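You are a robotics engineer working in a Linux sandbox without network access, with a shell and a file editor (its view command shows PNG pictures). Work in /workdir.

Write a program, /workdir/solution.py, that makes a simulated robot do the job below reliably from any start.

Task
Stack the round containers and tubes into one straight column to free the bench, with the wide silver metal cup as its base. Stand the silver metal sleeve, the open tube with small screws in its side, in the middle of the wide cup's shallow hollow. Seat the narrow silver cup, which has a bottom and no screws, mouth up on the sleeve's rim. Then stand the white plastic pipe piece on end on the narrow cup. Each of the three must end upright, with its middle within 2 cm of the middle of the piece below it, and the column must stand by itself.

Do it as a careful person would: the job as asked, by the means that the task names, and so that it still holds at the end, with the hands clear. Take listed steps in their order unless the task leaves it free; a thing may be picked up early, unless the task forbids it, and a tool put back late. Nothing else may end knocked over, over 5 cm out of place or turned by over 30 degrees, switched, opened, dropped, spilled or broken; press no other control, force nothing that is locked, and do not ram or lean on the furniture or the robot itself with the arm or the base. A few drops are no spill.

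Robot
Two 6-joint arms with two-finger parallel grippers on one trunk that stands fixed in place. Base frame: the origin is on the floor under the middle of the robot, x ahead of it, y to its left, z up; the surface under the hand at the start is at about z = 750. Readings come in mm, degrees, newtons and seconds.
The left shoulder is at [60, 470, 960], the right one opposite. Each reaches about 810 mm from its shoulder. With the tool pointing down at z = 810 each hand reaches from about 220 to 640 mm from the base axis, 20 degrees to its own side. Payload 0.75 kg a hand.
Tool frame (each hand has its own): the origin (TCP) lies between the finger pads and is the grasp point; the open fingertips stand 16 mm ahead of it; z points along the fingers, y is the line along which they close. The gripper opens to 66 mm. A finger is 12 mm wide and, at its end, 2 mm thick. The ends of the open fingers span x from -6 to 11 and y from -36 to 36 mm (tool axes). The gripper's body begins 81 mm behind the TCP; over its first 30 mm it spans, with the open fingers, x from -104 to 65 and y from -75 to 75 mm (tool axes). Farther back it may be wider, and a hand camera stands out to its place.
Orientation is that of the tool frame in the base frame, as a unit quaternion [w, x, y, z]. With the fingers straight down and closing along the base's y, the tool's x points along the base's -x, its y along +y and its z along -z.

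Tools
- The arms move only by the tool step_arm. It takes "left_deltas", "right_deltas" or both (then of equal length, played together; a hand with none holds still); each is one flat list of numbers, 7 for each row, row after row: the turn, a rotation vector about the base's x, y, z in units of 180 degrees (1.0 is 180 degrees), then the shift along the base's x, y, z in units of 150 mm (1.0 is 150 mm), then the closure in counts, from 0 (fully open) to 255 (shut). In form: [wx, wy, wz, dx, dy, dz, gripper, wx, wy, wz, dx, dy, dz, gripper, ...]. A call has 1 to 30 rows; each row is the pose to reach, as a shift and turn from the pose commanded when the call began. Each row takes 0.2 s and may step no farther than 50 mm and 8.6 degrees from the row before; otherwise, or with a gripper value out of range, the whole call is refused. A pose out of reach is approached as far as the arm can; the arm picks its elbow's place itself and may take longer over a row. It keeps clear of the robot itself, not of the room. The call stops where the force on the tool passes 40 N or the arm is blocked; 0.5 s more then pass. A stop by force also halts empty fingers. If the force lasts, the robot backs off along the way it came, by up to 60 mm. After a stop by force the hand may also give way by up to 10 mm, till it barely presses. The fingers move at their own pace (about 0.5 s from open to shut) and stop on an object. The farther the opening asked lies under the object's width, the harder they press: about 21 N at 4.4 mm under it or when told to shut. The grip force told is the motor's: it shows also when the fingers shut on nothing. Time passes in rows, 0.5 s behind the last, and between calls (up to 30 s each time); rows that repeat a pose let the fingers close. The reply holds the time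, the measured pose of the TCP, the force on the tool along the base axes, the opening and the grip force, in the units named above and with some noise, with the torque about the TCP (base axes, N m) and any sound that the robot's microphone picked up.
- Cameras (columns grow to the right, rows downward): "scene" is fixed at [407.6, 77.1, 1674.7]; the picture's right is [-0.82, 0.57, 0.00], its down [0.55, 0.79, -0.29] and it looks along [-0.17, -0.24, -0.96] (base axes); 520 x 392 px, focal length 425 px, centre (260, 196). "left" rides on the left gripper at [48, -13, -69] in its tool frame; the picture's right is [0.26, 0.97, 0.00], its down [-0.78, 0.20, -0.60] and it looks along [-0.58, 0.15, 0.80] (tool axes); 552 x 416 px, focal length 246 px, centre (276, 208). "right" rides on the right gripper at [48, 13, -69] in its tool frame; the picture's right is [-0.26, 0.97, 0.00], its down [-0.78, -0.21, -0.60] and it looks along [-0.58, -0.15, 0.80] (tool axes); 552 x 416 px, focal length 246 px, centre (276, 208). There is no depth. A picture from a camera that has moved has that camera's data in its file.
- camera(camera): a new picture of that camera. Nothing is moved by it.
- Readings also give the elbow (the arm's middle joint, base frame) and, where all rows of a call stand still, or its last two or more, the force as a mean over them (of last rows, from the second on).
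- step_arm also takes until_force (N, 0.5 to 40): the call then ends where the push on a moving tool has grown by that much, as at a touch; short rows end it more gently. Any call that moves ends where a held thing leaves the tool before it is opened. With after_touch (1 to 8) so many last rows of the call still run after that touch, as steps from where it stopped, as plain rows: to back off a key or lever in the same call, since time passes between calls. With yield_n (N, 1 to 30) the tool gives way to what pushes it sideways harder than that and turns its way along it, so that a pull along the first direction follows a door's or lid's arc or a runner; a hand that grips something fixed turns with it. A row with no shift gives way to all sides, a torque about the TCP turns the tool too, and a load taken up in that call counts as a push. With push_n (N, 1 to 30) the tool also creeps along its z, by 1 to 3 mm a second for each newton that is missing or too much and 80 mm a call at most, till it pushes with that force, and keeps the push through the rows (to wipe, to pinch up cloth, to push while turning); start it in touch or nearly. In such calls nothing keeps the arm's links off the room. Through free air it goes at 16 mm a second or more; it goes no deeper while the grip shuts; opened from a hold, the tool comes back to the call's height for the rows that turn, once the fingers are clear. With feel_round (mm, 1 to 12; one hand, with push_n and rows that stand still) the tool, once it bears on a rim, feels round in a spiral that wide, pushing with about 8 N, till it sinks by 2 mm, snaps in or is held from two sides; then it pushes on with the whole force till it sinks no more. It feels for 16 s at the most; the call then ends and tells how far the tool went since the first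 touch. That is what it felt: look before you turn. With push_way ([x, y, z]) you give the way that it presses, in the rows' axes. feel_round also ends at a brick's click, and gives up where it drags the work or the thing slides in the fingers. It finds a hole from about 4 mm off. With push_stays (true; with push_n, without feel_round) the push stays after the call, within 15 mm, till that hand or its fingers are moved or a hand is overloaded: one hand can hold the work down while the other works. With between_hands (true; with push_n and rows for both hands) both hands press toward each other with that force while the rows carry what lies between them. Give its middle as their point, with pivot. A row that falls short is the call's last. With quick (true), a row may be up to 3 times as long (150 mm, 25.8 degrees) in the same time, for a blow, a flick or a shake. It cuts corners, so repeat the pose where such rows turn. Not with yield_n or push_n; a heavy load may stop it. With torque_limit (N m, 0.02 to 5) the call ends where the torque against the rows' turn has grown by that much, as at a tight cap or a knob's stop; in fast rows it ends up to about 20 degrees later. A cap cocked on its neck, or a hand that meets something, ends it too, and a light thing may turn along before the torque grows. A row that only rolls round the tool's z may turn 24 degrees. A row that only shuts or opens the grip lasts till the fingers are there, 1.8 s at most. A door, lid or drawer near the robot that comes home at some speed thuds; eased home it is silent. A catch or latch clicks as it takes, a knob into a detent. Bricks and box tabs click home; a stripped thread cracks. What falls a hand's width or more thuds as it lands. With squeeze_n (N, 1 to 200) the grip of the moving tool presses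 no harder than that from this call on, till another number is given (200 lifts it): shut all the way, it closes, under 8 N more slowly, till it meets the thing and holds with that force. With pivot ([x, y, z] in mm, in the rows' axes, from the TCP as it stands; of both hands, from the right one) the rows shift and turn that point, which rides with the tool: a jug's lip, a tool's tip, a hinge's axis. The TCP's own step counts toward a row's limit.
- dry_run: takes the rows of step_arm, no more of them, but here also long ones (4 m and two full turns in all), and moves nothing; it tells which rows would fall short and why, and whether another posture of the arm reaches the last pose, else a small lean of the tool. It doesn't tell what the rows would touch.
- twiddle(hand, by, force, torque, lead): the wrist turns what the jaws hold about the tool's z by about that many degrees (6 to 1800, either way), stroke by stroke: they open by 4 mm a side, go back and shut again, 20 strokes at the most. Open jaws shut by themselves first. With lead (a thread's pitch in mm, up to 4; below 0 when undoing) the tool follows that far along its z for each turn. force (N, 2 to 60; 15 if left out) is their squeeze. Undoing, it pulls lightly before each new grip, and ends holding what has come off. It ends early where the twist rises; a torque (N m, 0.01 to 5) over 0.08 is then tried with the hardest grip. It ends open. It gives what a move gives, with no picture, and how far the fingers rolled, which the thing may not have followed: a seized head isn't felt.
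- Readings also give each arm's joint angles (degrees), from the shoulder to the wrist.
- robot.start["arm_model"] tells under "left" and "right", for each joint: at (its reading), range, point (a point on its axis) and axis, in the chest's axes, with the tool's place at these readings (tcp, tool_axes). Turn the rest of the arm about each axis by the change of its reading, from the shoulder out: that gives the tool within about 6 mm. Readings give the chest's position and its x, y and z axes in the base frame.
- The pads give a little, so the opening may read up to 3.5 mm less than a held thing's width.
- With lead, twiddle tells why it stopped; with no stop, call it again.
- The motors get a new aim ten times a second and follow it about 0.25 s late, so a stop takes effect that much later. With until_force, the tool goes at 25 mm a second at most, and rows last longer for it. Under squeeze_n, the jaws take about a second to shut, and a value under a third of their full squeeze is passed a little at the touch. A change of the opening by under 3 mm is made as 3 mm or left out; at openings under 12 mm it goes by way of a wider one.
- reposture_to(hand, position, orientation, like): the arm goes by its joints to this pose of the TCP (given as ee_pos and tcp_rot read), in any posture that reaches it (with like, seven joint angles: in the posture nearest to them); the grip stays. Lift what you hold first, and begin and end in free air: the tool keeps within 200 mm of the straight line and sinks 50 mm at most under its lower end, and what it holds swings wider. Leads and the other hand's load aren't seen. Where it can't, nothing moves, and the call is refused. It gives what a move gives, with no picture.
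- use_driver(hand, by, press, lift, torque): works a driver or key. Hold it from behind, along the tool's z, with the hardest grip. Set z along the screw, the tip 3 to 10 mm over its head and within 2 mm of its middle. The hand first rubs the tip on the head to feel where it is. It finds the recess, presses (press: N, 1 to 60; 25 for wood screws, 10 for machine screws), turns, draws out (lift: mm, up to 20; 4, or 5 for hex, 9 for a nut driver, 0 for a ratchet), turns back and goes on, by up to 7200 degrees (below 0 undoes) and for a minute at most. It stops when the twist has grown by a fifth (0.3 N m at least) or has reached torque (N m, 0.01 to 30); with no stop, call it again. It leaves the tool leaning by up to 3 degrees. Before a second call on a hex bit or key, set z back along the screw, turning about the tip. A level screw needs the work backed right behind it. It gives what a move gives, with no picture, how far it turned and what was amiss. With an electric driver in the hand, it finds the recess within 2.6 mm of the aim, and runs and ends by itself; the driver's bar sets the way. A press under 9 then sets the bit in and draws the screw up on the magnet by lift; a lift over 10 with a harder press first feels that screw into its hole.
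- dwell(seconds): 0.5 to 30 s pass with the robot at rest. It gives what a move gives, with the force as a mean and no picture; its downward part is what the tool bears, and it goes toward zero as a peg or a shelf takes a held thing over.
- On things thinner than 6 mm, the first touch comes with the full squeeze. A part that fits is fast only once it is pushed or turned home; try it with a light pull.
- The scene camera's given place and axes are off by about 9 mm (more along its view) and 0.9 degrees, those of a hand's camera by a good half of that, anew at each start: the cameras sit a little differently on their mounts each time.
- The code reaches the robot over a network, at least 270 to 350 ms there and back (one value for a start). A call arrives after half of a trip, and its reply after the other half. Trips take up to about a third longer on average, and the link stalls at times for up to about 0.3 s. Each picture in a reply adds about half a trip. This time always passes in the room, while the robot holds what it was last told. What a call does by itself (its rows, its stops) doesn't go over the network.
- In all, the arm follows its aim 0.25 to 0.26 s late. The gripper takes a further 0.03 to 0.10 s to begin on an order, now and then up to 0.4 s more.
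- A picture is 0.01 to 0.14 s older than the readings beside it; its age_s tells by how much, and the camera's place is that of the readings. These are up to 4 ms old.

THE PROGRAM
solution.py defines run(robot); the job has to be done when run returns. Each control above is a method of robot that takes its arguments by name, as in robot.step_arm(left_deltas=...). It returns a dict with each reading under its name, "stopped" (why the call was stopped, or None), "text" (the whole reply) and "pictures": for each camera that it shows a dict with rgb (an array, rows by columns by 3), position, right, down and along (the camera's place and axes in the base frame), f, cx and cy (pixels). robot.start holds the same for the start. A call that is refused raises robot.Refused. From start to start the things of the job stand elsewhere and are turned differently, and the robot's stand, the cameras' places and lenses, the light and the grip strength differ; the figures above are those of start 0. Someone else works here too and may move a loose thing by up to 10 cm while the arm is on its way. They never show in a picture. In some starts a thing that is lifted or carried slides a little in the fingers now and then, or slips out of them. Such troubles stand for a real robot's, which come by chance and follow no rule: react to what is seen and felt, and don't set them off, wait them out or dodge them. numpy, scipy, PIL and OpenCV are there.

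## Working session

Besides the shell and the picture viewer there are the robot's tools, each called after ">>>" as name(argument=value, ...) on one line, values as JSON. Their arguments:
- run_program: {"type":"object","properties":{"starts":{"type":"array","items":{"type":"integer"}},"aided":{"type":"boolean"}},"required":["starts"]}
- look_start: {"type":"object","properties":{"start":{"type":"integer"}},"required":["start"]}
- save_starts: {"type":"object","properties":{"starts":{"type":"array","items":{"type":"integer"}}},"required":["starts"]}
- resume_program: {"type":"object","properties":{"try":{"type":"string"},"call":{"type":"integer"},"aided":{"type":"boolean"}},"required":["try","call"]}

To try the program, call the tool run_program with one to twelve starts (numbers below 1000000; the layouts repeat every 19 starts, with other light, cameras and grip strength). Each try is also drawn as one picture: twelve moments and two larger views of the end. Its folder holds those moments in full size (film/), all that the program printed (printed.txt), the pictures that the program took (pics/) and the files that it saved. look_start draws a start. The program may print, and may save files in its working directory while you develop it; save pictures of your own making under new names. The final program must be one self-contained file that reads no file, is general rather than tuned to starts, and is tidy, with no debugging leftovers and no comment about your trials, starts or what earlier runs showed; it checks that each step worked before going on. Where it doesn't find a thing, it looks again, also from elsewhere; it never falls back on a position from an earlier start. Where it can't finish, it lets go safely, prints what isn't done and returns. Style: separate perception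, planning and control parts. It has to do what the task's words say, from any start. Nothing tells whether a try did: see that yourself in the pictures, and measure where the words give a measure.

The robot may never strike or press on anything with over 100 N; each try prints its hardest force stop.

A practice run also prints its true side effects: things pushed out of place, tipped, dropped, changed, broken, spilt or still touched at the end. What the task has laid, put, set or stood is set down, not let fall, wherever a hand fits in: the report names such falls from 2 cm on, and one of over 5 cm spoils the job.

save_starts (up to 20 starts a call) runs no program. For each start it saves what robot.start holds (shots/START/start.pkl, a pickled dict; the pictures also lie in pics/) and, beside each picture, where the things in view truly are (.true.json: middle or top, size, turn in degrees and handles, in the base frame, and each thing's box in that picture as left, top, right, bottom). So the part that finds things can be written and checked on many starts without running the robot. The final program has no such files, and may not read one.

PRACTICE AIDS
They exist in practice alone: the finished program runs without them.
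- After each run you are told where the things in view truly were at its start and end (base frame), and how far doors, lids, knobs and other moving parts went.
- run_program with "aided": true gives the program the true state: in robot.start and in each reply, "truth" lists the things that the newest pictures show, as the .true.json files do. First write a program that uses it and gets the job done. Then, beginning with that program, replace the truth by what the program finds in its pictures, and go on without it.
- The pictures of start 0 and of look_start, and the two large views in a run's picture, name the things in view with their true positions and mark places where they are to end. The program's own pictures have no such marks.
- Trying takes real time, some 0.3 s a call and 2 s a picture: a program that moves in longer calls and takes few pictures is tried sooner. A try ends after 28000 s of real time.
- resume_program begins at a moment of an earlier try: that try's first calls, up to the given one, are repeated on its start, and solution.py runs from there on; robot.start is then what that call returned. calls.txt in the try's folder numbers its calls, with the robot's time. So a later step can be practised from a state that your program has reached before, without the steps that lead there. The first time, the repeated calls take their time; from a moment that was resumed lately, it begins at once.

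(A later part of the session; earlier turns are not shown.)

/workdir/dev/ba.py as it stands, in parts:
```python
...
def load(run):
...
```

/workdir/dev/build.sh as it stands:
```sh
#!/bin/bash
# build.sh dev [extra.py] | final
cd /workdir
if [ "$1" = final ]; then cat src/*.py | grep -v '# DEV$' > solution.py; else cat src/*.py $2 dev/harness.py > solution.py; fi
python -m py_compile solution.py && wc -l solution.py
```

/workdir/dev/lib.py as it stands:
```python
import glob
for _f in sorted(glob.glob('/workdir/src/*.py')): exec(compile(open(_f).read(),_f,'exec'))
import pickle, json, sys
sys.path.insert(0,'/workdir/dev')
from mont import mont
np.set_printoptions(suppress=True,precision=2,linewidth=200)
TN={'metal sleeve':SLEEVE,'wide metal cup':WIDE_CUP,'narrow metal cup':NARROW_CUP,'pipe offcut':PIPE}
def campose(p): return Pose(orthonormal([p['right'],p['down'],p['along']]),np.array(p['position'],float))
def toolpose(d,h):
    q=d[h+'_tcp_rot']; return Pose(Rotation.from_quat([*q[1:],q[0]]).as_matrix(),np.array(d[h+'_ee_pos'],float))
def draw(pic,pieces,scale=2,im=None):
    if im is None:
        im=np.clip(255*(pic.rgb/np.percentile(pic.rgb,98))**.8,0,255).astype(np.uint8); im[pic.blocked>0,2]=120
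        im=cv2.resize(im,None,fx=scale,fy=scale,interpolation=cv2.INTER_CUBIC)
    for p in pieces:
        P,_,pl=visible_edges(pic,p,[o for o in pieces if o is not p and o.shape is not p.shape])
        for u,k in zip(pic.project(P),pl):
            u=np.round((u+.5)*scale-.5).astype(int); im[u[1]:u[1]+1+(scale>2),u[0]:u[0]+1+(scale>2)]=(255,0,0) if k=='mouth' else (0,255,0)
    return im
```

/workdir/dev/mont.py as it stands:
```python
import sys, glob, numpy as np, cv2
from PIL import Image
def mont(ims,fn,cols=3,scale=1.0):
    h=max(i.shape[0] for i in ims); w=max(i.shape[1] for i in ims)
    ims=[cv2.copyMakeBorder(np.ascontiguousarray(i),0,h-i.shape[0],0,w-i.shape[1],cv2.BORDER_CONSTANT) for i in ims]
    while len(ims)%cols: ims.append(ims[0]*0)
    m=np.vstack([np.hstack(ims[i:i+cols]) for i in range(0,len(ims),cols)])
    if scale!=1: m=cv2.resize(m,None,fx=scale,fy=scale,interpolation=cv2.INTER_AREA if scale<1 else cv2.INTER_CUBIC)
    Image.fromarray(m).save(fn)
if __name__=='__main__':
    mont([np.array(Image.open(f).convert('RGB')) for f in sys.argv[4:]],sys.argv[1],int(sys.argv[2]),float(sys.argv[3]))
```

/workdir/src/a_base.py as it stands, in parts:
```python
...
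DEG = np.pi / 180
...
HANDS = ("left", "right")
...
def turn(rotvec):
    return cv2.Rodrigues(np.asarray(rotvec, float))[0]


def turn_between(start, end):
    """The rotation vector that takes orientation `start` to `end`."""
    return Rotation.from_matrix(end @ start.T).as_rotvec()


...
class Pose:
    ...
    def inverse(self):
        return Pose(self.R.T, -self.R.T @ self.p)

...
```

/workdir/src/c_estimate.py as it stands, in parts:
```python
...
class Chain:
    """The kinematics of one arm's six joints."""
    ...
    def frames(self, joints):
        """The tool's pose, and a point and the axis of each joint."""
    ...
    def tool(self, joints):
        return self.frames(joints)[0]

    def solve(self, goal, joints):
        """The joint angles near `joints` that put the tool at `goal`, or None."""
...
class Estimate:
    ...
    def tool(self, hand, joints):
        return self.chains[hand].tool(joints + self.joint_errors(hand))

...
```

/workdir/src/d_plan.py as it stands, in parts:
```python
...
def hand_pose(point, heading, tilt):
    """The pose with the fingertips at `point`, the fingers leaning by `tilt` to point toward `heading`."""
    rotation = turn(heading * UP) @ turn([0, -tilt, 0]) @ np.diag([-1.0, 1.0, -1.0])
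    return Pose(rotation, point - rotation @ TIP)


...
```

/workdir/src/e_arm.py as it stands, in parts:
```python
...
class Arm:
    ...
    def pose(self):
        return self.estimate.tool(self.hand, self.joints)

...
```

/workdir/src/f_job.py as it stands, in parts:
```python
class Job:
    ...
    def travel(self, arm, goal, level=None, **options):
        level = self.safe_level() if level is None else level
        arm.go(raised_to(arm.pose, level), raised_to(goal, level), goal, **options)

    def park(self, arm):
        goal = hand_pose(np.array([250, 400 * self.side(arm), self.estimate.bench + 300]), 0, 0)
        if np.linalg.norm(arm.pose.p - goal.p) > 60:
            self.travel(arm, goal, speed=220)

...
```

```bash
cd /workdir; cat > dev/jm3.py <<'E'
exec(open('/workdir/dev/lib.py').read())
def series(run,h):
    log=pickle.load(open(run+'/log.pkl','rb')); st=log[0][2]
    chest=Pose(np.eye(3),np.array([0,0,960.])); ch=Chain(st['arm_model'][h],chest)
    T0=toolpose(st,h); cmd=Pose(np.diag([-1.,1,-1]),T0.p); q=ch.solve(T0,ch.home); qc=ch.solve(cmd,q)
    mount=T0.inverse()@campose(st['pictures'][h])
    out=[]
    for i,(n,k,o) in enumerate(log[1:],1):
        if n=='camera' and k['camera']==h:
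            q2=ch.solve(campose(o['pictures'][h])@mount.inverse(),q); out.append((i,'pic',qc,q2,None,None)); continue
        if n!='step_arm' or h+'_deltas' not in k: continue
        d=np.array(k[h+'_deltas']).reshape(-1,7)
        rows=[Pose(turn(r[:3]*np.pi)@cmd.R,cmd.p+150*r[3:6]) for r in d]
        path=[]
        for r in rows: qc=ch.solve(r,qc); path.append(qc)
        cmd=rows[-1]; T=toolpose(o,h); q=ch.solve(T,np.radians(o[h+'_joint angles'])[ch.moving])
        out.append((i,'step',qc,q,np.array(path),o))
        if o['stopped']: cmd=T; qc=q
    return ch,out
if __name__=='__main__':
    ch,out=series(sys.argv[1],sys.argv[2]); pq=None
    for i,k,qc,q,path,o in out:
        if pq is not None: print(f'{i:3d} {k:4s}',' | '.join(f'{(qc-pc)[j]/DEG:6.2f} {(q-pq)[j]/DEG:6.2f} {(qc-q)[j]/DEG:5.2f}' for j in range(5)))
        pq=q;pc=qc
E
python - <<'E'
import pickle
log=pickle.load(open('/workdir/runs/011_start0/log.pkl','rb'))
for n,k,o in log[31:38]: print(n,[ (t['centre'],t['tilt']) for t in o.get('truth',[]) if 'pipe' in t['name'] or 'narrow' in t['name']])
E
echo "per joint: dcmd dread lag"; python dev/jm3.py runs/011_start4 left
```

```text
step_arm [([373.0, 148.0, 776.0], 0), ([372.0, 147.0, 839.0], 3)]
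camera [([373.0, 148.0, 776.0], 0), ([372.0, 147.0, 839.0], 3)]
step_arm [([372.0, 148.0, 776.0], 0), ([362.0, 150.0, 833.0], 21)]
step_arm [([372.0, 148.0, 776.0], 0), ([362.0, 150.0, 833.0], 20)]
step_arm [([372.0, 148.0, 776.0], 0), ([362.0, 150.0, 833.0], 20)]
camera [([372.0, 148.0, 776.0], 0), ([362.0, 150.0, 833.0], 20)]
step_arm [([372.0, 148.0, 776.0], 0), ([362.0, 150.0, 833.0], 20)]
per joint: dcmd dread lag
  3 pic    0.00  -0.06  0.12 |   0.00   0.01  0.06 |   0.00  -0.03  0.58 |   0.00   0.04 -0.04 |   0.00   0.02 -1.04
  4 step  -6.89  -6.85  0.08 |   8.85   8.13  0.77 |  13.54  14.17 -0.05 |  -2.18  -1.39 -0.84 | -36.32 -36.51 -0.84
  5 pic    0.00  -0.01  0.09 |   0.00   0.13  0.64 |   0.00  -0.13  0.08 |   0.00  -0.08 -0.76 |   0.00   0.07 -0.92
  6 step  -0.59  -0.68  0.17 |   3.09   3.03  0.69 |   0.30   0.52 -0.14 |  -0.23  -0.19 -0.80 |  -3.62  -3.74 -0.80
  7 pic    0.00  -0.00  0.17 |   0.00   0.11  0.58 |   0.00  -0.19  0.06 |   0.00  -0.07 -0.73 |   0.00   0.17 -0.97
  8 step  -0.06   0.01  0.11 |   2.82   2.55  0.84 |  -1.35  -0.18 -1.11 |  -0.03  -0.22 -0.55 |  -2.46  -2.64 -0.79
  9 pic    0.00  -0.01  0.12 |   0.00   0.05  0.80 |   0.00  -0.13 -0.98 |   0.00  -0.06 -0.49 |   0.00   0.15 -0.94
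 10 step  -0.09   0.04 -0.02 |   0.45   0.30  0.94 |  -0.17   0.01 -1.16 |   0.39   0.20 -0.30 |  -0.22  -0.60 -0.56
 11 step  -0.13  -0.09 -0.05 |   0.15   0.15  0.94 |  -0.18  -0.19 -1.16 |   0.11   0.23 -0.42 |   0.79   0.38 -0.15
 12 step  -0.04  -0.06 -0.03 |  -0.00   0.10  0.83 |   0.01  -0.16 -0.99 |  -0.40  -0.19 -0.63 |   0.01   0.27 -0.41
 13 step  -0.15  -0.18 -0.00 |   4.08   3.95  0.97 |  -1.46  -1.17 -1.28 |  -0.06  -0.03 -0.66 |  -3.12  -2.93 -0.60
 14 step   0.00  -0.07  0.07 |   0.00   0.18  0.78 |   0.00  -0.30 -0.98 |   0.00  -0.02 -0.64 |   0.00  -0.14 -0.45
 15 step   0.00  -0.05  0.13 |  -9.19  -6.37 -2.03 |  -4.41  -4.85 -0.54 |   0.92   0.55 -0.27 |  11.54  11.51 -0.42
 16 pic    0.00  -0.02  0.15 |   0.00   0.07 -2.10 |   0.00  -0.17 -0.37 |   0.00  -0.00 -0.26 |   0.00   0.15 -0.57
 17 step   5.23   5.01  0.37 | -15.99 -16.94 -1.15 |  28.26  27.81  0.09 |  -4.72  -3.98 -1.00 | -10.35 -10.04 -0.89
 18 pic    0.00  -0.02  0.39 |   0.00   0.13 -1.29 |   0.00  -0.23  0.31 |   0.00   0.00 -1.00 |   0.00   0.24 -1.13
 19 step -11.24 -11.00  0.15 |  -3.63  -3.64 -1.28 |   5.69   5.32  0.68 |   3.27   3.15 -0.89 |  -3.08  -2.57 -1.64
 20 step  -0.07  -0.06  0.14 |   4.05   1.71  1.06 |   1.56   2.12  0.11 |  -0.79  -0.82 -0.86 |  -3.64  -4.38 -0.91
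 21 pic    0.00  -0.01  0.15 |   0.00   0.11  0.95 |   0.00  -0.20  0.31 |   0.00  -0.05 -0.81 |   0.00   0.18 -1.09
 22 step   0.26   0.01  0.40 |   0.10   0.09  0.95 |  -0.74   0.08 -0.51 |   0.71   0.71 -0.81 |   0.57   0.28 -0.80
 23 step   0.01   0.03  0.39 |   0.02  -0.01  0.98 |  -0.12  -0.11 -0.52 |  -0.59  -0.47 -0.93 |  -0.51  -0.37 -0.94
 24 step  -0.02   0.19  0.18 |   0.03   0.13  0.88 |  -0.00  -0.07 -0.45 |   0.47  -0.22 -0.24 |   0.65   0.15 -0.44
 25 step  -0.22  -0.11  0.06 |  -1.88   0.00 -1.00 |   0.78   0.02  0.31 |   0.39   0.74 -0.59 |   0.06   0.51 -0.89
 26 step  -0.10  -0.07  0.02 |  -0.28  -0.01 -1.26 |   0.11  -0.02  0.44 |  -0.65  -0.85 -0.39 |  -0.81  -0.59 -1.11
 27 step  -0.04  -0.00 -0.01 |   2.78   0.65  0.87 |   0.44   0.36  0.51 |   0.72   0.50 -0.17 |  -0.98  -0.68 -1.42
 28 step  -0.03   0.02 -0.06 |   0.34   0.14  1.08 |   0.35   0.27  0.59 |  -0.50  -0.13 -0.54 |  -0.85  -0.76 -1.51
 29 step  -0.05  -0.06 -0.06 |   0.54   0.66  0.95 |   0.25   0.52  0.32 |  -0.09  -0.05 -0.58 |  -0.60  -0.93 -1.17
 30 step   0.01  -0.02 -0.03 |   0.17   0.24  0.89 |  -0.89  -0.14 -0.42 |  -0.09  -0.02 -0.65 |  -0.18  -0.08 -1.27
 31 step   0.27   0.08  0.16 |   0.31   0.26  0.93 |   1.07   0.34  0.31 |  -0.13  -0.38 -0.41 |  -0.62  -0.49 -1.40
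 32 step  -0.33  -0.04 -0.13 |   0.37   0.06  1.24 |   0.07   0.63 -0.25 |   0.53   0.17 -0.05 |  -0.63  -1.18 -0.85
 33 step  -0.02  -0.05 -0.09 |   0.63   0.76  1.11 |  -1.23  -0.79 -0.69 |  -0.03   0.22 -0.30 |   0.05   0.23 -1.02
 34 step   0.28  -0.06  0.24 |   0.27   0.04  1.34 |   1.38   0.42  0.27 |  -0.39   0.06 -0.75 |  -0.70  -0.62 -1.10
 35 step   0.10   0.05  0.29 |   0.57   0.57  1.34 |   0.27   0.77 -0.24 |  -0.45  -0.06 -1.13 |  -0.57  -1.08 -0.60
 36 step   0.04   0.08  0.25 |   0.31   0.58  1.07 |  -1.16  -0.40 -0.99 |  -0.43  -0.88 -0.68 |   0.01  -0.04 -0.55
 37 step  -0.31  -0.16  0.10 |   0.13   0.08  1.12 |   1.05   0.07 -0.00 |   0.70   0.89 -0.88 |  -0.51  -0.29 -0.77
 38 step   0.40   0.06  0.45 |   0.41   0.26  1.27 |   0.27   0.54 -0.27 |  -0.90  -0.55 -1.23 |  -0.66  -0.94 -0.49
 39 step   0.07   0.20  0.32 |   0.49   0.55  1.21 |  -0.96  -0.30 -0.93 |  -0.11  -0.56 -0.78 |  -0.23   0.08 -0.81
 40 step  -0.41  -0.04 -0.05 |   0.36   0.37  1.20 |   1.12   0.04  0.16 |   0.73   0.39 -0.44 |  -0.82  -0.41 -1.21
 41 step  -0.09  -0.04 -0.10 |   0.35   0.33  1.21 |   0.37   0.43  0.10 |  -0.06   0.10 -0.59 |  -0.89  -0.82 -1.29
 42 step  -0.05  -0.03 -0.12 |   0.39   0.43  1.18 |   0.06   0.23 -0.07 |  -0.41  -0.10 -0.91 |  -0.56  -0.77 -1.08
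 43 step  -0.02  -0.03 -0.12 |   0.33   0.40  1.11 |  -0.89  -0.59 -0.38 |  -0.20  -0.17 -0.94 |  -0.28   0.10 -1.46
 44 pic    0.00  -0.02 -0.10 |   0.00   0.08  1.02 |   0.00  -0.11 -0.27 |   0.00  -0.01 -0.94 |   0.00  -0.02 -1.43
 45 step   0.00   0.00 -0.10 |   0.00  -0.04  1.06 |   0.00  -0.00 -0.27 |   0.00   0.02 -0.96 |   0.00   0.08 -1.52
 46 step   0.56   0.21  0.25 |  -7.58  -5.63 -0.89 |   1.71   1.28  0.16 |   0.94   0.37 -0.39 |   5.15   4.19 -0.56
 47 step   0.35   0.15  0.46 |  -5.87  -5.66 -1.10 |  -0.84  -0.64 -0.03 |   0.55   0.76 -0.60 |   5.92   6.53 -1.17
 48 pic    0.00  -0.03  0.49 |   0.00   0.03 -1.12 |   0.00  -0.08  0.05 |   0.00   0.10 -0.71 |   0.00   0.08 -1.25
```

```bash
cd /workdir; cat > dev/jm4.py <<'E'
exec(open('/workdir/dev/lib.py').read())
for run in ('011_start4','011_start0','009_start0'):
  log=pickle.load(open(f'/workdir/runs/{run}/log.pkl','rb')); st=log[0][2]
  chest=Pose(np.eye(3),np.array([0,0,960.]))
  for h in HANDS:
    ch=Chain(st['arm_model'][h],chest)
    E=[];C=[];last=st
    for n,k,o in log:
        if h+'_ee_pos' in o:
            q=np.radians(o[h+'_joint angles'])[ch.moving]; T=toolpose(o,h); F=ch.tool(q)
            E.append(np.r_[T.p-F.p,turn_between(F.R,T.R)/DEG]); last=o
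        if h in o['pictures']:
            q=np.radians(last[h+'_joint angles'])[ch.moving]; M=ch.tool(q).inverse()@campose(o['pictures'][h]); M.p[:]=M.p; C.append(M)
    E=np.array(E); print(run,h,'pose-FK mean',E.mean(0),'std',E.std(0))
    if len(C)>3: D=np.array([np.r_[m.p-C[0].p,turn_between(C[0].R,m.R)/DEG] for m in C]); print('   mount from joints: mean',D.mean(0),'std',D.std(0))
log=pickle.load(open(f'/workdir/runs/011_start4/log.pkl','rb'))
for n,k,o in log[20:30]:
    if 'right_ee_pos' in o: print(o['right_ee_pos'],o['right_tcp_rot'],o['right_joint angles'],o['right_elbow'],o['chest position'])
for i in (21,44): print({k:v for k,v in log[i][2]['pictures']['left'].items() if k!='rgb'})
print(log[21][2]['text'])
E
python dev/jm4.py
```

```text
011_start4 left pose-FK mean [ 0.02  0.11 -0.06  0.02  0.01 -0.  ] std [0.23 0.27 0.25 0.05 0.05 0.07]
   mount from joints: mean [-0.13  0.1   0.16 -0.06  0.07  0.04] std [0.22 0.29 0.3  0.04 0.07 0.1 ]
011_start4 right pose-FK mean [ 0.03 -0.    0.18 -0.05 -0.02 -0.01] std [0.18 0.14 0.17 0.03 0.06 0.03]
011_start0 left pose-FK mean [ 0.12  0.01  0.04 -0.01 -0.01 -0.01] std [0.25 0.25 0.29 0.07 0.05 0.05]
   mount from joints: mean [ 0.2   0.2  -0.1   0.08  0.01  0.03] std [0.3  0.25 0.31 0.04 0.06 0.03]
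011_start0 right pose-FK mean [ 0.02 -0.09 -0.02  0.01  0.04  0.02] std [0.22 0.18 0.23 0.05 0.05 0.04]
009_start0 left pose-FK mean [ 0.21 -0.03 -0.    0.02 -0.02  0.03] std [0.23 0.24 0.22 0.05 0.06 0.05]
   mount from joints: mean [0.35 0.07 0.28 0.05 0.05 0.02] std [0.26 0.26 0.33 0.03 0.04 0.04]
009_start0 right pose-FK mean [ 0.01  0.    0.06  0.02 -0.   -0.01] std [0.25 0.23 0.28 0.06 0.05 0.06]
   mount from joints: mean [ 0.48  0.44  0.1  -0.    0.02 -0.04] std [0.31 0.26 0.22 0.03 0.07 0.04]
[250.3, -399.6, 1062.5] [0.0, -0.002, 1.0, -0.003] [20.6, -29.6, 0.0, 117.4, -0.3, 92.4, 20.3] [-30.0, -504.1, 1250.0] [-0.0, 0.0, 960.1]
[250.2, -399.7, 1062.5] [0.0, -0.002, 1.0, -0.003] [20.6, -29.7, 0.0, 117.4, -0.3, 92.4, 20.3] [-30.8, -504.1, 1250.1] [-0.0, 0.0, 960.1]
[250.2, -399.7, 1062.6] [0.001, -0.002, 1.0, -0.003] [20.6, -29.7, 0.0, 117.4, -0.3, 92.4, 20.3] [-30.8, -504.1, 1250.1] [-0.0, 0.0, 960.1]
[250.2, -399.7, 1062.6] [0.001, -0.002, 1.0, -0.003] [20.6, -29.7, 0.0, 117.4, -0.3, 92.4, 20.3] [-30.8, -504.1, 1250.1] [-0.0, 0.0, 960.1]
[250.1, -399.7, 1062.6] [0.001, -0.002, 1.0, -0.003] [20.6, -29.7, 0.0, 117.4, -0.3, 92.4, 20.3] [-30.8, -504.1, 1250.1] [-0.0, 0.0, 960.1]
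[250.1, -399.7, 1062.7] [0.001, -0.002, 1.0, -0.003] [20.6, -29.7, 0.0, 117.4, -0.3, 92.4, 20.3] [-30.8, -504.1, 1250.1] [-0.0, 0.0, 960.1]
[250.1, -399.7, 1062.7] [0.001, -0.002, 1.0, -0.003] [20.6, -29.7, 0.0, 117.4, -0.3, 92.4, 20.3] [-30.8, -504.1, 1250.1] [-0.0, 0.0, 960.1]
[250.1, -399.7, 1062.7] [0.001, -0.002, 1.0, -0.003] [20.6, -29.7, 0.0, 117.4, -0.3, 92.4, 20.3] [-30.8, -504.1, 1250.1] [-0.0, 0.0, 960.1]
[250.1, -399.7, 1062.8] [0.001, -0.002, 1.0, -0.003] [20.6, -29.7, 0.0, 117.4, -0.3, 92.4, 20.3] [-30.8, -504.1, 1250.1] [-0.0, 0.0, 960.1]
{'position': array([317.3, 197.4, 932.5]), 'right': array([ 0.33,  0.94, -0.07]), 'down': array([ 0.62, -0.16,  0.77]), 'along': array([ 0.71, -0.3 , -0.64]), 'f': 246.4, 'cx': 276.0, 'cy': 208.0, 'age_s': 0.04}
{'position': array([319. , 195.5, 878.3]), 'right': array([ 0.33,  0.94, -0.07]), 'down': array([ 0.62, -0.16,  0.77]), 'along': array([ 0.71, -0.29, -0.64]), 'f': 246.4, 'cx': 276.0, 'cy': 208.0, 'age_s': 0.052}
taken
```

```bash
cd /workdir; cat > dev/jm5.py <<'E'
exec(open('/workdir/dev/jm3.py').read().split("if __name__")[0])
ch,out=series(sys.argv[1],sys.argv[2]); pq=None
for i,k,qc,q,path,o in out:
    if k=='pic': continue
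    C=ch.tool(qc);R=ch.tool(q)
    F=np.r_[o[sys.argv[2]+'_wrist_force'],o[sys.argv[2]+'_torque']]
    _,pts,ax=ch.frames(q); J=np.hstack([np.cross(ax,R.p-pts)/1000,ax]); tau=J@F
    if pq is not None and int(sys.argv[3])<=i<=int(sys.argv[4]): print(f'{i:3d} n{len(path):2d}','lag',(qc-q)/DEG,'tau',tau,'cart',(C.p-R.p).round(1),turn_between(R.R,C.R)/DEG)
    pq=q;pc=qc
E
python dev/jm5.py runs/011_start4 left 19 47
```

```text
 19 n11 lag [ 0.15 -1.28  0.68 -0.89 -1.64  1.1 ] tau [ 0.81  0.76 -4.18  0.16 -2.6  -0.  ] cart [ 2.7 -1.4  7.6] [-1.26 -1.95  0.41]
 20 n 5 lag [ 0.14  1.06  0.11 -0.86 -0.91  1.17] tau [ 0.54 -2.54 -2.22  0.25 -0.23  0.07] cart [ 1.1 -0.  -7.8] [ 0.44 -0.12  0.47]
 22 n 2 lag [ 0.4   0.95 -0.51 -0.81 -0.8   0.99] tau [-0.19  0.58  3.79 -0.08  1.97 -0.04] cart [ 2.4 -4.1 -3.9] [ 0.03 -0.57  0.08]
 23 n 2 lag [ 0.39  0.98 -0.52 -0.93 -0.94  0.93] tau [-0.08 -0.16  2.74  0.06  2.07  0.04] cart [ 3.  -4.2 -3.9] [ 0.01 -0.73 -0.04]
 24 n 2 lag [ 0.18  0.88 -0.45 -0.24 -0.44  0.14] tau [-0.27 -0.13  2.42  0.13  1.36  0.13] cart [ 1.6 -2.7 -4. ] [ 0.1  -0.12 -0.2 ]
 25 n 2 lag [ 0.06 -1.    0.31 -0.59 -0.89  0.81] tau [ 0.07  0.92 -1.9  -0.06 -1.74 -0.01] cart [ 2.4 -1.2  6.7] [-0.92 -1.34  0.36]
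 26 n 2 lag [ 0.02 -1.26  0.44 -0.39 -1.11  0.41] tau [ 0.04  0.35 -4.    0.05 -2.23  0.07] cart [ 2.4 -1.5  8.3] [-1.22 -1.52  0.11]
 27 n 5 lag [-0.01  0.87  0.51 -0.17 -1.42  0.11] tau [ 0.09 -2.52 -2.29  0.05 -0.29  0.05] cart [ 0.3  0.1 -8.1] [ 0.03 -0.07 -0.03]
 28 n 3 lag [-0.06  1.08  0.59 -0.54 -1.51  0.63] tau [ 0.72 -3.53 -2.73  0.15 -0.23 -0.04] cart [ 0.7  1.4 -9.9] [ 0.27 -0.06  0.3 ]
 29 n 4 lag [-0.06  0.95  0.32 -0.58 -1.17  0.67] tau [ 0.05 -2.9  -2.69  0.05 -0.44  0.05] cart [ 1.2  1.  -7.8] [ 0.25 -0.13  0.31]
 30 n 2 lag [-0.03  0.89 -0.42 -0.65 -1.27  0.62] tau [0.52 1.04 4.45 0.27 2.45 0.02] cart [ 5.  -2.8 -3.5] [-0.34 -0.83  0.19]
 31 n 3 lag [ 0.16  0.93  0.31 -0.41 -1.4   0.29] tau [-0.35 -2.74 -2.7  -0.1  -0.5   0.02] cart [ 0.3 -1.1 -7.4] [ 0.03 -0.26 -0.19]
 32 n 3 lag [-0.13  1.24 -0.25 -0.05 -0.85  0.14] tau [ 0.38 -2.79 -2.48 -0.04 -0.33 -0.05] cart [ 2.2 -0.8 -7.4] [0.08 0.11 0.2 ]
 33 n 3 lag [-0.09  1.11 -0.69 -0.3  -1.02  0.41] tau [ 0.21  0.54  4.75  0.02  2.58 -0.07] cart [ 5.1 -3.2 -4.2] [-0.35 -0.51  0.27]
 34 n 4 lag [ 0.24  1.34  0.27 -0.75 -1.1   1.  ] tau [-0.29 -3.52 -3.35 -0.15 -0.77 -0.01] cart [ -0.7   0.1 -10.5] [0.55 0.12 0.21]
 35 n 4 lag [ 0.29  1.34 -0.24 -1.13 -0.6   1.5 ] tau [-0.02 -2.94 -2.45  0.04 -0.38  0.07] cart [ 0.7 -0.6 -8.4] [ 0.68 -0.02  0.42]
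 36 n 2 lag [ 0.25  1.07 -0.99 -0.68 -0.55  0.87] tau [-0.48  0.68  4.64  0.01  2.53  0.03] cart [ 4.1 -4.8 -2.8] [-0.14 -0.57  0.13]
 37 n 2 lag [ 0.1   1.12 -0.   -0.88 -0.77  1.17] tau [ 0.39 -2.45 -1.79 -0.02 -0.24 -0.04] cart [ 0.8  0.5 -7.8] [ 0.48 -0.03  0.44]
 38 n 3 lag [ 0.45  1.27 -0.27 -1.23 -0.49  1.33] tau [-0.16 -2.75 -2.5   0.03 -0.48  0.08] cart [-0.1 -1.3 -7.8] [ 0.74 -0.09  0.02]
 39 n 3 lag [ 0.32  1.21 -0.93 -0.78 -0.81  0.7 ] tau [-0.65  0.57  4.51  0.03  2.5   0.09] cart [ 3.8 -5.2 -4. ] [-0.11 -0.66 -0.19]
 40 n 3 lag [-0.05  1.2   0.16 -0.44 -1.21  0.71] tau [ 0.2  -2.96 -2.56 -0.17 -0.46 -0.09] cart [ 0.9  0.5 -8.8] [0.16 0.01 0.39]
 41 n 3 lag [-0.1   1.21  0.1  -0.59 -1.29  0.79] tau [ 0.29 -3.04 -3.08 -0.12 -0.75 -0.09] cart [ 1.7  0.7 -8.6] [ 0.14 -0.14  0.41]
 42 n 3 lag [-0.12  1.18 -0.07 -0.91 -1.08  1.14] tau [ 0.01 -2.97 -2.52  0.02 -0.42  0.03] cart [ 2.7  0.8 -7.6] [ 0.24 -0.25  0.56]
 43 n 3 lag [-0.12  1.11 -0.38 -0.94 -1.46  1.02] tau [0.52 0.2  4.36 0.25 2.48 0.01] cart [ 5.2 -1.7 -5.4] [-0.26 -0.81  0.39]
 45 n 3 lag [-0.1   1.06 -0.27 -0.96 -1.52  1.05] tau [-0.25  0.32  0.89 -0.1   0.31 -0.05] cart [ 4.8 -1.5 -5.5] [-0.26 -0.81  0.39]
 46 n 8 lag [ 0.25 -0.89  0.16 -0.39 -0.56  0.46] tau [-0.07  1.24 -3.52 -0.2  -2.74 -0.06] cart [ 1.  -2.5  6.3] [-0.79 -1.05 -0.07]
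 47 n 5 lag [ 0.46 -1.1  -0.03 -0.6  -1.17  0.87] tau [-0.15  3.79  2.42 -0.09 -0.1  -0.05] cart [ 2.4 -5.2  9.3] [-1.45 -1.84  0.03]
```

```bash
cd /workdir; cat > dev/x_noise.py <<'E'

def _stack(self):
    self.park(self.arms["right"])
    arm=self.arms['left']
    self.travel(arm, hand_pose(np.array([330,60,1050.]),-50*DEG,20*DEG))
    r=self.robot
    def rows(d,n=1,hold=0,**k):
        R=[]
        for i in list(range(1,n+1))+[n]*hold: R+=[0,0,0,*(np.array(d)*i/n/150),0]
        r.step_arm(left_deltas=[float(x) for x in R],**k)
    rows([0,0,-15],3,1)
    for i in range(6): rows([0,0,0],2)
    for i in range(8): rows([0,0,-0.05])
    for i in range(8): rows([0,0,-0.3])
    for i in range(10): rows([0,0,-1])
    for i in range(8): rows([0,0,-1],1,3)
    for i in range(8): rows([0,0,-3],3,1)
    for i in range(6): rows([0,0,-3],15,1)
    for i in range(6): rows([0,0,-3],3,0,until_force=30)
    for i in range(4): rows([0,0,-10],2,0)
Job.stack=_stack
E
dev/build.sh dev dev/x_noise.py
```

```text
1149 solution.py
```

>>> run_program(starts=[4], aided=true)

```text
start 4: the program ran to its end; ended at 108 s after 67 calls; force stops 0; side effects: none; picture: runs/012_start4/film.png
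truly, at the start (base frame, mm): metal sleeve middle [360.0, -265.0, 781.0], turned 113.0 degrees; wide metal cup middle [289.0, -33.0, 783.0], turned -48.0 degrees; narrow metal cup middle [375.0, 169.0, 776.0], turned -85.0 degrees; pipe offcut middle [413.0, 46.0, 787.0], turned -136.0 degrees; trimmed brush middle [586.0, -134.0, 869.0], turned 21.0 degrees; trimmed brush middle [585.0, -135.0, 835.0], turned -16.0 degrees; rough brush middle [596.0, -319.0, 911.0], turned 60.0 degrees; trimmed brush middle [586.0, -137.0, 801.0], turned -53.0 degrees; rough brush middle [594.0, -320.0, 865.0], turned 10.0 degrees; trimmed brush middle [585.0, -138.0, 767.0], turned -90.0 degrees
truly, at the end (base frame, mm): metal sleeve middle [360.0, -265.0, 781.0], turned 113.0 degrees; wide metal cup middle [289.0, -33.0, 783.0], turned -48.0 degrees; narrow metal cup middle [375.0, 169.0, 776.0], turned -85.0 degrees; pipe offcut middle [413.0, 46.0, 787.0], turned -136.0 degrees; rear set screw middle [328.0, -279.0, 790.0], turned to 0.0 degrees (shut 0.0, open 360.0); trimmed brush middle [586.0, -134.0, 869.0], turned 21.0 degrees; trimmed brush middle [585.0, -135.0, 835.0], turned -16.0 degrees; rough brush middle [596.0, -319.0, 911.0], turned 60.0 degrees; rough brush middle [594.0, -320.0, 865.0], turned 10.0 degrees; rough brush middle [592.0, -321.0, 819.0], turned -40.0 degrees; packing strip middle [699.0, -71.0, 758.0], turned -90.0 degrees
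truly, parts that move: rear set screw turns from 0 (shut) to 360 (open) degrees: 0 at the start, 0 to 0 on the way, 0 at the end
calls 67 clock 107.7 cpu 1
```

```bash
cd /workdir; python dev/jm5.py runs/012_start4 left 3 100 | sed 's/tau.*cart/cart/'
```

```text
  3 n 4 lag [ 0.26 -2.    1.18 -0.48 -1.52  0.54] cart [-1.8  1.4 11.2] [-1.84 -1.49  0.15]
  4 n 2 lag [ 0.27 -1.98  1.16 -0.48 -1.51  0.54] cart [-1.8  1.3 11.2] [-1.84 -1.49  0.15]
  5 n 2 lag [ 0.28 -1.94  1.13 -0.49 -1.51  0.56] cart [-1.8  1.1 11.1] [-1.84 -1.49  0.15]
  6 n 2 lag [ 0.28 -1.92  1.11 -0.49 -1.52  0.56] cart [-1.7  1.  11. ] [-1.84 -1.49  0.15]
  7 n 2 lag [ 0.29 -1.9   1.1  -0.49 -1.53  0.56] cart [-1.7  0.9 10.9] [-1.84 -1.49  0.15]
  8 n 2 lag [ 0.26 -1.87  1.12 -0.45 -1.59  0.38] cart [-1.5  0.8 10.6] [-1.83 -1.52  0.  ]
  9 n 2 lag [ 0.28 -1.75  0.95 -0.5  -1.39  0.4 ] cart [-1.5  0.7 10.4] [-1.68 -1.47  0.01]
 10 n 1 lag [ 0.28 -1.72  0.94 -0.5  -1.41  0.4 ] cart [-1.4  0.6 10.3] [-1.68 -1.47  0.01]
 11 n 1 lag [ 0.27 -1.71  0.98 -0.49 -1.45  0.39] cart [-1.3  0.6 10. ] [-1.68 -1.47  0.01]
 12 n 1 lag [ 0.27 -1.72  1.   -0.5  -1.45  0.45] cart [-1.4  0.7 10. ] [-1.67 -1.45  0.06]
 13 n 1 lag [ 0.23 -1.65  0.91 -0.42 -1.33  0.39] cart [-1.3  0.7  9.8] [-1.62 -1.35  0.05]
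 14 n 1 lag [ 0.23 -1.62  0.89 -0.42 -1.35  0.39] cart [-1.2  0.6  9.7] [-1.62 -1.35  0.05]
 15 n 1 lag [ 0.29 -1.63  0.97 -0.61 -1.44  0.49] cart [-1.1  0.6  9.4] [-1.57 -1.5   0.08]
 16 n 1 lag [ 0.3  -1.66  1.09 -0.61 -1.54  0.5 ] cart [-1.2  0.7  9. ] [-1.57 -1.5   0.08]
 17 n 1 lag [ 0.26 -1.64  1.09 -0.54 -1.46  0.45] cart [-1.3  0.9  8.7] [-1.52 -1.4   0.07]
 18 n 1 lag [ 0.26 -1.61  1.13 -0.54 -1.53  0.45] cart [-1.2  0.8  8.3] [-1.52 -1.4   0.07]
 19 n 1 lag [ 0.26 -1.54  1.07 -0.57 -1.38  0.46] cart [-1.2  1.   7.9] [-1.37 -1.34  0.08]
 20 n 1 lag [ 0.26 -1.54  1.15 -0.57 -1.46  0.46] cart [-1.2  1.   7.5] [-1.37 -1.34  0.08]
 21 n 1 lag [ 0.19 -1.46  1.07 -0.48 -1.37  0.37] cart [-0.9  1.1  7.2] [-1.32 -1.24  0.07]
 22 n 1 lag [ 0.18 -1.45  1.13 -0.48 -1.45  0.36] cart [-0.8  1.1  6.8] [-1.32 -1.24  0.07]
 23 n 1 lag [ 0.18 -1.45  1.21 -0.48 -1.52  0.37] cart [-0.8  1.1  6.4] [-1.32 -1.24  0.07]
 24 n 1 lag [ 0.16 -1.46  1.29 -0.48 -1.6   0.35] cart [-0.7  1.2  6. ] [-1.32 -1.24  0.07]
 25 n 1 lag [ 0.16 -1.44  1.35 -0.49 -1.65  0.41] cart [-0.7  1.2  5.6] [-1.31 -1.22  0.12]
 26 n 1 lag [ 0.19 -1.46  1.38 -0.49 -1.66  0.44] cart [-0.9  1.2  5.6] [-1.31 -1.22  0.12]
 27 n 1 lag [ 0.16 -1.46  1.35 -0.48 -1.64  0.41] cart [-0.7  1.3  5.7] [-1.31 -1.22  0.12]
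 28 n 1 lag [ 0.23 -1.33  0.88 -0.59 -1.38  0.59] cart [-0.4  0.3  7.4] [-1.38 -1.31  0.23]
 29 n 1 lag [ 0.22 -1.39  1.09 -0.59 -1.54  0.59] cart [-0.5  0.6  6.7] [-1.38 -1.31  0.23]
 30 n 1 lag [ 0.21 -1.38  1.26 -0.59 -1.73  0.59] cart [-0.4  0.6  5.7] [-1.38 -1.31  0.23]
 31 n 1 lag [ 0.21 -1.35  1.08 -0.59 -1.56  0.58] cart [-0.3  0.5  6.5] [-1.38 -1.31  0.23]
 32 n 1 lag [ 0.17 -1.35  1.23 -0.55 -1.47  0.54] cart [-0.6  1.3  5.4] [-1.18 -1.16  0.24]
 33 n 1 lag [ 0.19 -1.23  1.11 -0.57 -1.31  0.45] cart [-0.6  1.2  4.9] [-1.01 -1.11  0.14]
 34 n 1 lag [ 0.18 -1.24  1.28 -0.57 -1.47  0.46] cart [-0.6  1.3  4.1] [-1.01 -1.11  0.14]
 35 n 1 lag [ 0.19 -1.25  1.3  -0.58 -1.48  0.47] cart [-0.7  1.3  4.1] [-1.01 -1.11  0.14]
 36 n 4 lag [ 0.23 -1.23  1.42 -0.73 -1.55  0.71] cart [-0.7  1.5  3.2] [-0.92 -1.13  0.31]
 37 n 4 lag [ 0.17 -1.24  1.59 -0.58 -1.78  0.47] cart [-0.6  1.4  2.5] [-1.01 -1.11  0.14]
 38 n 4 lag [ 0.14 -1.23  1.67 -0.57 -1.87  0.45] cart [-0.4  1.5  2. ] [-1.01 -1.11  0.14]
 39 n 4 lag [ 0.19 -1.07  1.11 -0.65 -1.56  0.5 ] cart [0.1 0.4 3.9] [-1.06 -1.21  0.15]
 40 n 4 lag [ 0.19 -1.06  1.29 -0.65 -1.75  0.51] cart [0.1 0.4 2.9] [-1.06 -1.21  0.15]
 41 n 4 lag [ 0.2  -1.12  1.16 -0.68 -1.57  0.62] cart [0.  0.6 4. ] [-1.08 -1.2   0.25]
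 42 n 4 lag [ 0.18 -1.1   1.31 -0.61 -1.64  0.59] cart [-0.2  0.8  3. ] [-1.03 -1.1   0.25]
 43 n 4 lag [ 0.17 -1.06  1.41 -0.61 -1.78  0.6 ] cart [-0.1  0.7  2.2] [-1.03 -1.1   0.25]
 44 n 4 lag [ 0.15 -0.93  1.46 -0.58 -1.7   0.63] cart [-0.2  1.   0.6] [-0.83 -0.93  0.3 ]
 45 n 4 lag [ 0.13 -0.86  1.3  -0.58 -1.6   0.61] cart [0.1 0.8 1. ] [-0.83 -0.93  0.3 ]
 46 n 4 lag [ 0.17 -0.9   1.05 -0.61 -1.58  0.6 ] cart [0.4 0.  2.9] [-1.03 -1.1   0.25]
 47 n 4 lag [ 0.19 -0.74  0.83 -0.67 -1.34  0.69] cart [ 0.5 -0.2  2.7] [-0.88 -1.03  0.3 ]
 48 n 4 lag [ 0.19 -0.66  0.96 -0.61 -1.46  0.69] cart [ 0.3 -0.3  1.3] [-0.83 -0.93  0.3 ]
 49 n 4 lag [ 0.28 -0.66  0.8  -0.82 -1.33  0.84] cart [ 0.3 -0.5  2.2] [-0.77 -1.08  0.32]
 50 n 4 lag [ 0.27 -0.57  0.9  -0.73 -1.42  0.71] cart [ 0.1 -0.6  0.9] [-0.71 -0.98  0.21]
 51 n 4 lag [ 0.22 -0.45  0.86 -0.64 -1.41  0.64] cart [ 0.4 -0.7  0.1] [-0.66 -0.88  0.2 ]
 52 n16 lag [ 0.22 -0.39  0.87 -0.65 -1.48  0.65] cart [ 0.5 -0.9 -0.4] [-0.66 -0.88  0.2 ]
 53 n16 lag [ 0.27 -0.23  1.03 -0.76 -1.48  0.75] cart [ 0.1 -0.5 -2.7] [-0.36 -0.77  0.23]
 54 n16 lag [ 0.2  -0.24  1.06 -0.63 -1.56  0.65] cart [ 0.3 -0.5 -2.7] [-0.46 -0.72  0.21]
 55 n16 lag [ 0.21 -0.13  0.8  -0.63 -1.42  0.66] cart [ 0.6 -1.1 -2.2] [-0.46 -0.72  0.21]
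 56 n16 lag [ 0.21 -0.1   0.95 -0.75 -1.53  0.72] cart [ 0.7 -0.7 -3.2] [-0.36 -0.77  0.23]
 57 n16 lag [ 0.23  0.04  1.04 -0.74 -1.49  0.79] cart [ 0.3 -0.4 -5. ] [-0.15 -0.6   0.28]
 58 n 3 lag [ 0.21  0.14  0.81 -0.76 -1.36  0.88] cart [ 0.8 -0.8 -4.5] [-0.17 -0.59  0.38]
 59 n 3 lag [ 0.25  0.18  1.   -0.8  -1.43  0.85] cart [ 0.3 -0.4 -6. ] [-0.   -0.54  0.29]
 60 n 3 lag [ 0.29  0.35  0.79 -0.9  -1.48  0.94] cart [ 0.8 -1.4 -6. ] [-0.05 -0.64  0.29]
 61 n 3 lag [ 0.27  0.43  0.6  -0.89 -1.37  0.91] cart [ 1.2 -1.7 -5.6] [-0.05 -0.64  0.29]
 62 n 3 lag [ 0.23  0.29  0.95 -0.79 -1.51  0.69] cart [ 0.5 -0.7 -6.5] [ 0.01 -0.57  0.14]
 63 n 3 lag [ 0.21  0.38  0.84 -0.71 -1.37  0.69] cart [ 0.5 -0.7 -6.7] [ 0.06 -0.45  0.18]
 64 n 2 lag [ 0.21  0.45  0.87 -0.73 -1.47  0.73] cart [ 0.5 -0.7 -7.3] [ 0.06 -0.45  0.18]
 65 n 2 lag [ 0.16  0.64  0.72 -0.77 -1.52  0.83] cart [ 1.2 -1.1 -7.9] [ 0.04 -0.44  0.28]
 66 n 2 lag [ 0.17  0.58  0.89 -0.8  -1.63  0.87] cart [ 0.8 -0.5 -8.3] [ 0.04 -0.44  0.28]
 67 n 2 lag [ 0.18  0.59  0.76 -0.8  -1.5   0.79] cart [ 0.7 -0.6 -7.7] [ 0.06 -0.45  0.17]
```

```bash
cd /workdir; cat > dev/x_noise.py <<'E'

def _stack(self):
    self.park(self.arms["right"])
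    arm=self.arms['left']
    self.travel(arm, hand_pose(np.array([330,60,950.]),-50*DEG,15*DEG))
    r=self.robot
    def rows(w,n=1,hold=0,**k):
        R=[]
        for i in list(range(1,n+1))+[n]*hold: R+=[*(np.array(w)*i/n/180),0,0,0,0]
        r.step_arm(left_deltas=[float(x) for x in R],**k)
    for ax in (2,0):
        z=arm.pose.R[:,ax]
        rows(z*3,3,1)
        for i in range(8): rows(z*0.1,1,1)
        for i in range(6): rows(z*0.3,1,1)
        for i in range(4): rows(z*0.7,1,1)
        for i in range(6): rows(-z*0.3,1,1)
Job.stack=_stack
E
dev/build.sh dev dev/x_noise.py
```

```text
1146 solution.py
```

>>> run_program(starts=[4], aided=true)

```text
start 4: the program ran to its end; ended at 71 s after 52 calls; force stops 0; side effects: none; picture: runs/013_start4/film.png
truly, at the start (base frame, mm): metal sleeve middle [360.0, -265.0, 781.0], turned 113.0 degrees; wide metal cup middle [289.0, -33.0, 783.0], turned -48.0 degrees; narrow metal cup middle [375.0, 169.0, 776.0], turned -85.0 degrees; pipe offcut middle [413.0, 46.0, 787.0], turned -136.0 degrees; trimmed brush middle [586.0, -134.0, 869.0], turned 21.0 degrees; trimmed brush middle [585.0, -135.0, 835.0], turned -16.0 degrees; rough brush middle [596.0, -319.0, 911.0], turned 60.0 degrees; trimmed brush middle [586.0, -137.0, 801.0], turned -53.0 degrees; rough brush middle [594.0, -320.0, 865.0], turned 10.0 degrees; trimmed brush middle [585.0, -138.0, 767.0], turned -90.0 degrees
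truly, at the end (base frame, mm): metal sleeve middle [360.0, -265.0, 781.0], turned 113.0 degrees; wide metal cup middle [289.0, -33.0, 783.0], turned -48.0 degrees; narrow metal cup middle [375.0, 169.0, 776.0], turned -85.0 degrees; pipe offcut middle [413.0, 46.0, 787.0], turned -136.0 degrees; rear set screw middle [328.0, -279.0, 790.0], turned to 0.0 degrees (shut 0.0, open 360.0); trimmed brush middle [586.0, -134.0, 869.0], turned 21.0 degrees; trimmed brush middle [585.0, -135.0, 835.0], turned -16.0 degrees; rough brush middle [596.0, -319.0, 911.0], turned 60.0 degrees; rough brush middle [594.0, -320.0, 865.0], turned 10.0 degrees; rough brush middle [592.0, -321.0, 819.0], turned -40.0 degrees; packing strip middle [699.0, -71.0, 758.0], turned -90.0 degrees
truly, parts that move: rear set screw turns from 0 (shut) to 360 (open) degrees: 0 at the start, 0 to 0 on the way, 0 at the end
calls 52 clock 70.5 cpu 1
```

```bash
cd /workdir; cat > dev/jm6.py <<'E'
exec(open('/workdir/dev/jm3.py').read().split("if __name__")[0])
ch,out=series(sys.argv[1],sys.argv[2]); pq=None
for i,k,qc,q,path,o in out:
    if k=='pic': continue
    qj=np.radians(o[sys.argv[2]+'_joint angles'])[ch.moving]
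    if pq is not None and int(sys.argv[3])<=i<=int(sys.argv[4]): print(f'{i:3d} dcmd',((qc-pc)/DEG)[[0,3,5]],'dread',((qj-pq)/DEG)[[0,3,5]],'lag',((qc-qj)/DEG)[[0,3,5]])
    pq=qj;pc=qc
E
python dev/jm6.py runs/013_start4 left 3 100
```

```text
  3 dcmd [-0.    0.01 -3.01] dread [ 0.   0.  -2.7] lag [ 0.19 -0.46  0.08]
  4 dcmd [-0.   0.  -0.1] dread [ 0.   0.1 -0.3] lag [ 0.19 -0.56  0.28]
  5 dcmd [-0.   0.  -0.1] dread [ 0.   0.1 -0.4] lag [ 0.19 -0.66  0.58]
  6 dcmd [-0.   0.  -0.1] dread [0. 0. 0.] lag [ 0.19 -0.66  0.48]
  7 dcmd [-0.   0.  -0.1] dread [0. 0. 0.] lag [ 0.19 -0.66  0.38]
  8 dcmd [-0.   0.  -0.1] dread [0. 0. 0.] lag [ 0.18 -0.66  0.28]
  9 dcmd [-0.   0.  -0.1] dread [ 0.   0.  -0.2] lag [ 0.18 -0.66  0.38]
 10 dcmd [-0.   0.  -0.1] dread [0. 0. 0.] lag [ 0.18 -0.66  0.28]
 11 dcmd [-0.   0.  -0.1] dread [0. 0. 0.] lag [ 0.18 -0.66  0.18]
 12 dcmd [-0.   0.  -0.3] dread [ 0.   0.  -0.2] lag [ 0.18 -0.66  0.08]
 13 dcmd [-0.   0.  -0.3] dread [ 0.  -0.1 -0.2] lag [ 0.18 -0.56 -0.02]
 14 dcmd [-0.   0.  -0.3] dread [ 0.   0.  -0.9] lag [ 0.18 -0.56  0.58]
 15 dcmd [-0.   0.  -0.3] dread [0. 0. 0.] lag [ 0.18 -0.56  0.27]
 16 dcmd [-0.   0.  -0.3] dread [ 0.   0.  -0.3] lag [ 0.18 -0.56  0.27]
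 17 dcmd [-0.   0.  -0.3] dread [ 0.  -0.1 -0.2] lag [ 0.18 -0.45  0.17]
 18 dcmd [-0.   0.  -0.7] dread [ 0.   0.  -0.8] lag [ 0.18 -0.45  0.27]
 19 dcmd [-0.   0.  -0.7] dread [ 0.   0.  -0.7] lag [ 0.18 -0.45  0.27]
 20 dcmd [-0.   0.  -0.7] dread [ 0.   0.  -0.7] lag [ 0.18 -0.45  0.27]
 21 dcmd [-0.   0.  -0.7] dread [ 0.   0.2 -1. ] lag [ 0.18 -0.65  0.57]
 22 dcmd [ 0.  -0.   0.3] dread [ 0.1 -0.2  0.1] lag [ 0.08 -0.45  0.77]
 23 dcmd [ 0.  -0.   0.3] dread [0.  0.  0.6] lag [ 0.08 -0.45  0.47]
 24 dcmd [ 0.  -0.   0.3] dread [0.  0.2 0.2] lag [ 0.08 -0.65  0.57]
 25 dcmd [ 0.  -0.   0.3] dread [ 0.  -0.1  0. ] lag [ 0.08 -0.55  0.87]
 26 dcmd [ 0.  -0.   0.3] dread [0.  0.  0.5] lag [ 0.08 -0.55  0.67]
 27 dcmd [ 0.  -0.   0.3] dread [0.  0.2 0.2] lag [ 0.08 -0.75  0.77]
 28 dcmd [-1.35  3.82 -3.18] dread [-1.2  3.3 -2.6] lag [-0.07 -0.23  0.19]
 29 dcmd [-0.05  0.13 -0.11] dread [0. 0. 0.] lag [-0.11 -0.1   0.08]
 30 dcmd [-0.05  0.13 -0.11] dread [0. 0. 0.] lag [-0.16  0.02 -0.03]
 31 dcmd [-0.05  0.13 -0.11] dread [-0.1  0.  -0.1] lag [-0.1   0.15 -0.04]
 32 dcmd [-0.05  0.13 -0.11] dread [-0.1  0.5 -0.3] lag [-0.05 -0.22  0.16]
 33 dcmd [-0.05  0.13 -0.11] dread [0. 0. 0.] lag [-0.1  -0.09  0.05]
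 34 dcmd [-0.05  0.13 -0.11] dread [0. 0. 0.] lag [-0.14  0.04 -0.06]
 35 dcmd [-0.05  0.13 -0.11] dread [0. 0. 0.] lag [-0.19  0.17 -0.17]
 36 dcmd [-0.05  0.13 -0.11] dread [-0.3  0.8 -0.6] lag [ 0.07 -0.51  0.33]
 37 dcmd [-0.14  0.39 -0.32] dread [0. 0. 0.] lag [-0.07 -0.12  0.  ]
 38 dcmd [-0.14  0.39 -0.32] dread [ 0.   0.2 -0.5] lag [-0.2   0.07  0.18]
 39 dcmd [-0.14  0.39 -0.32] dread [-0.3  0.9 -0.6] lag [-0.04 -0.45  0.45]
 40 dcmd [-0.14  0.39 -0.33] dread [-0.1  0.   0. ] lag [-0.07 -0.06  0.13]
 41 dcmd [-0.14  0.39 -0.33] dread [-0.2  0.6 -0.5] lag [-0.01 -0.27  0.3 ]
 42 dcmd [-0.14  0.39 -0.33] dread [ 0.   0.1 -0.1] lag [-0.14  0.02  0.08]
 43 dcmd [-0.32  0.91 -0.76] dread [-0.4  1.1 -0.7] lag [-0.06 -0.18  0.01]
 44 dcmd [-0.32  0.91 -0.76] dread [-0.3  0.9 -0.6] lag [-0.08 -0.17 -0.15]
 45 dcmd [-0.32  0.91 -0.77] dread [-0.4  1.1 -1.2] lag [ 0.01 -0.36  0.28]
 46 dcmd [-0.32  0.91 -0.77] dread [-0.4  1.  -0.7] lag [ 0.09 -0.45  0.22]
 47 dcmd [ 0.14 -0.39  0.33] dread [ 0.  -0.2  0. ] lag [ 0.23 -0.64  0.55]
 48 dcmd [ 0.14 -0.39  0.33] dread [ 0.  -0.2  0. ] lag [ 0.36 -0.83  0.87]
 49 dcmd [ 0.14 -0.39  0.33] dread [ 0.  -0.5  0.5] lag [ 0.5  -0.72  0.7 ]
 50 dcmd [ 0.14 -0.39  0.33] dread [ 0.3 -0.6  0.4] lag [ 0.33 -0.51  0.63]
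 51 dcmd [ 0.14 -0.39  0.33] dread [ 0.1 -0.2  0.3] lag [ 0.37 -0.7   0.66]
 52 dcmd [ 0.14 -0.39  0.33] dread [ 0.1 -0.6  0.3] lag [ 0.4  -0.49  0.69]
```

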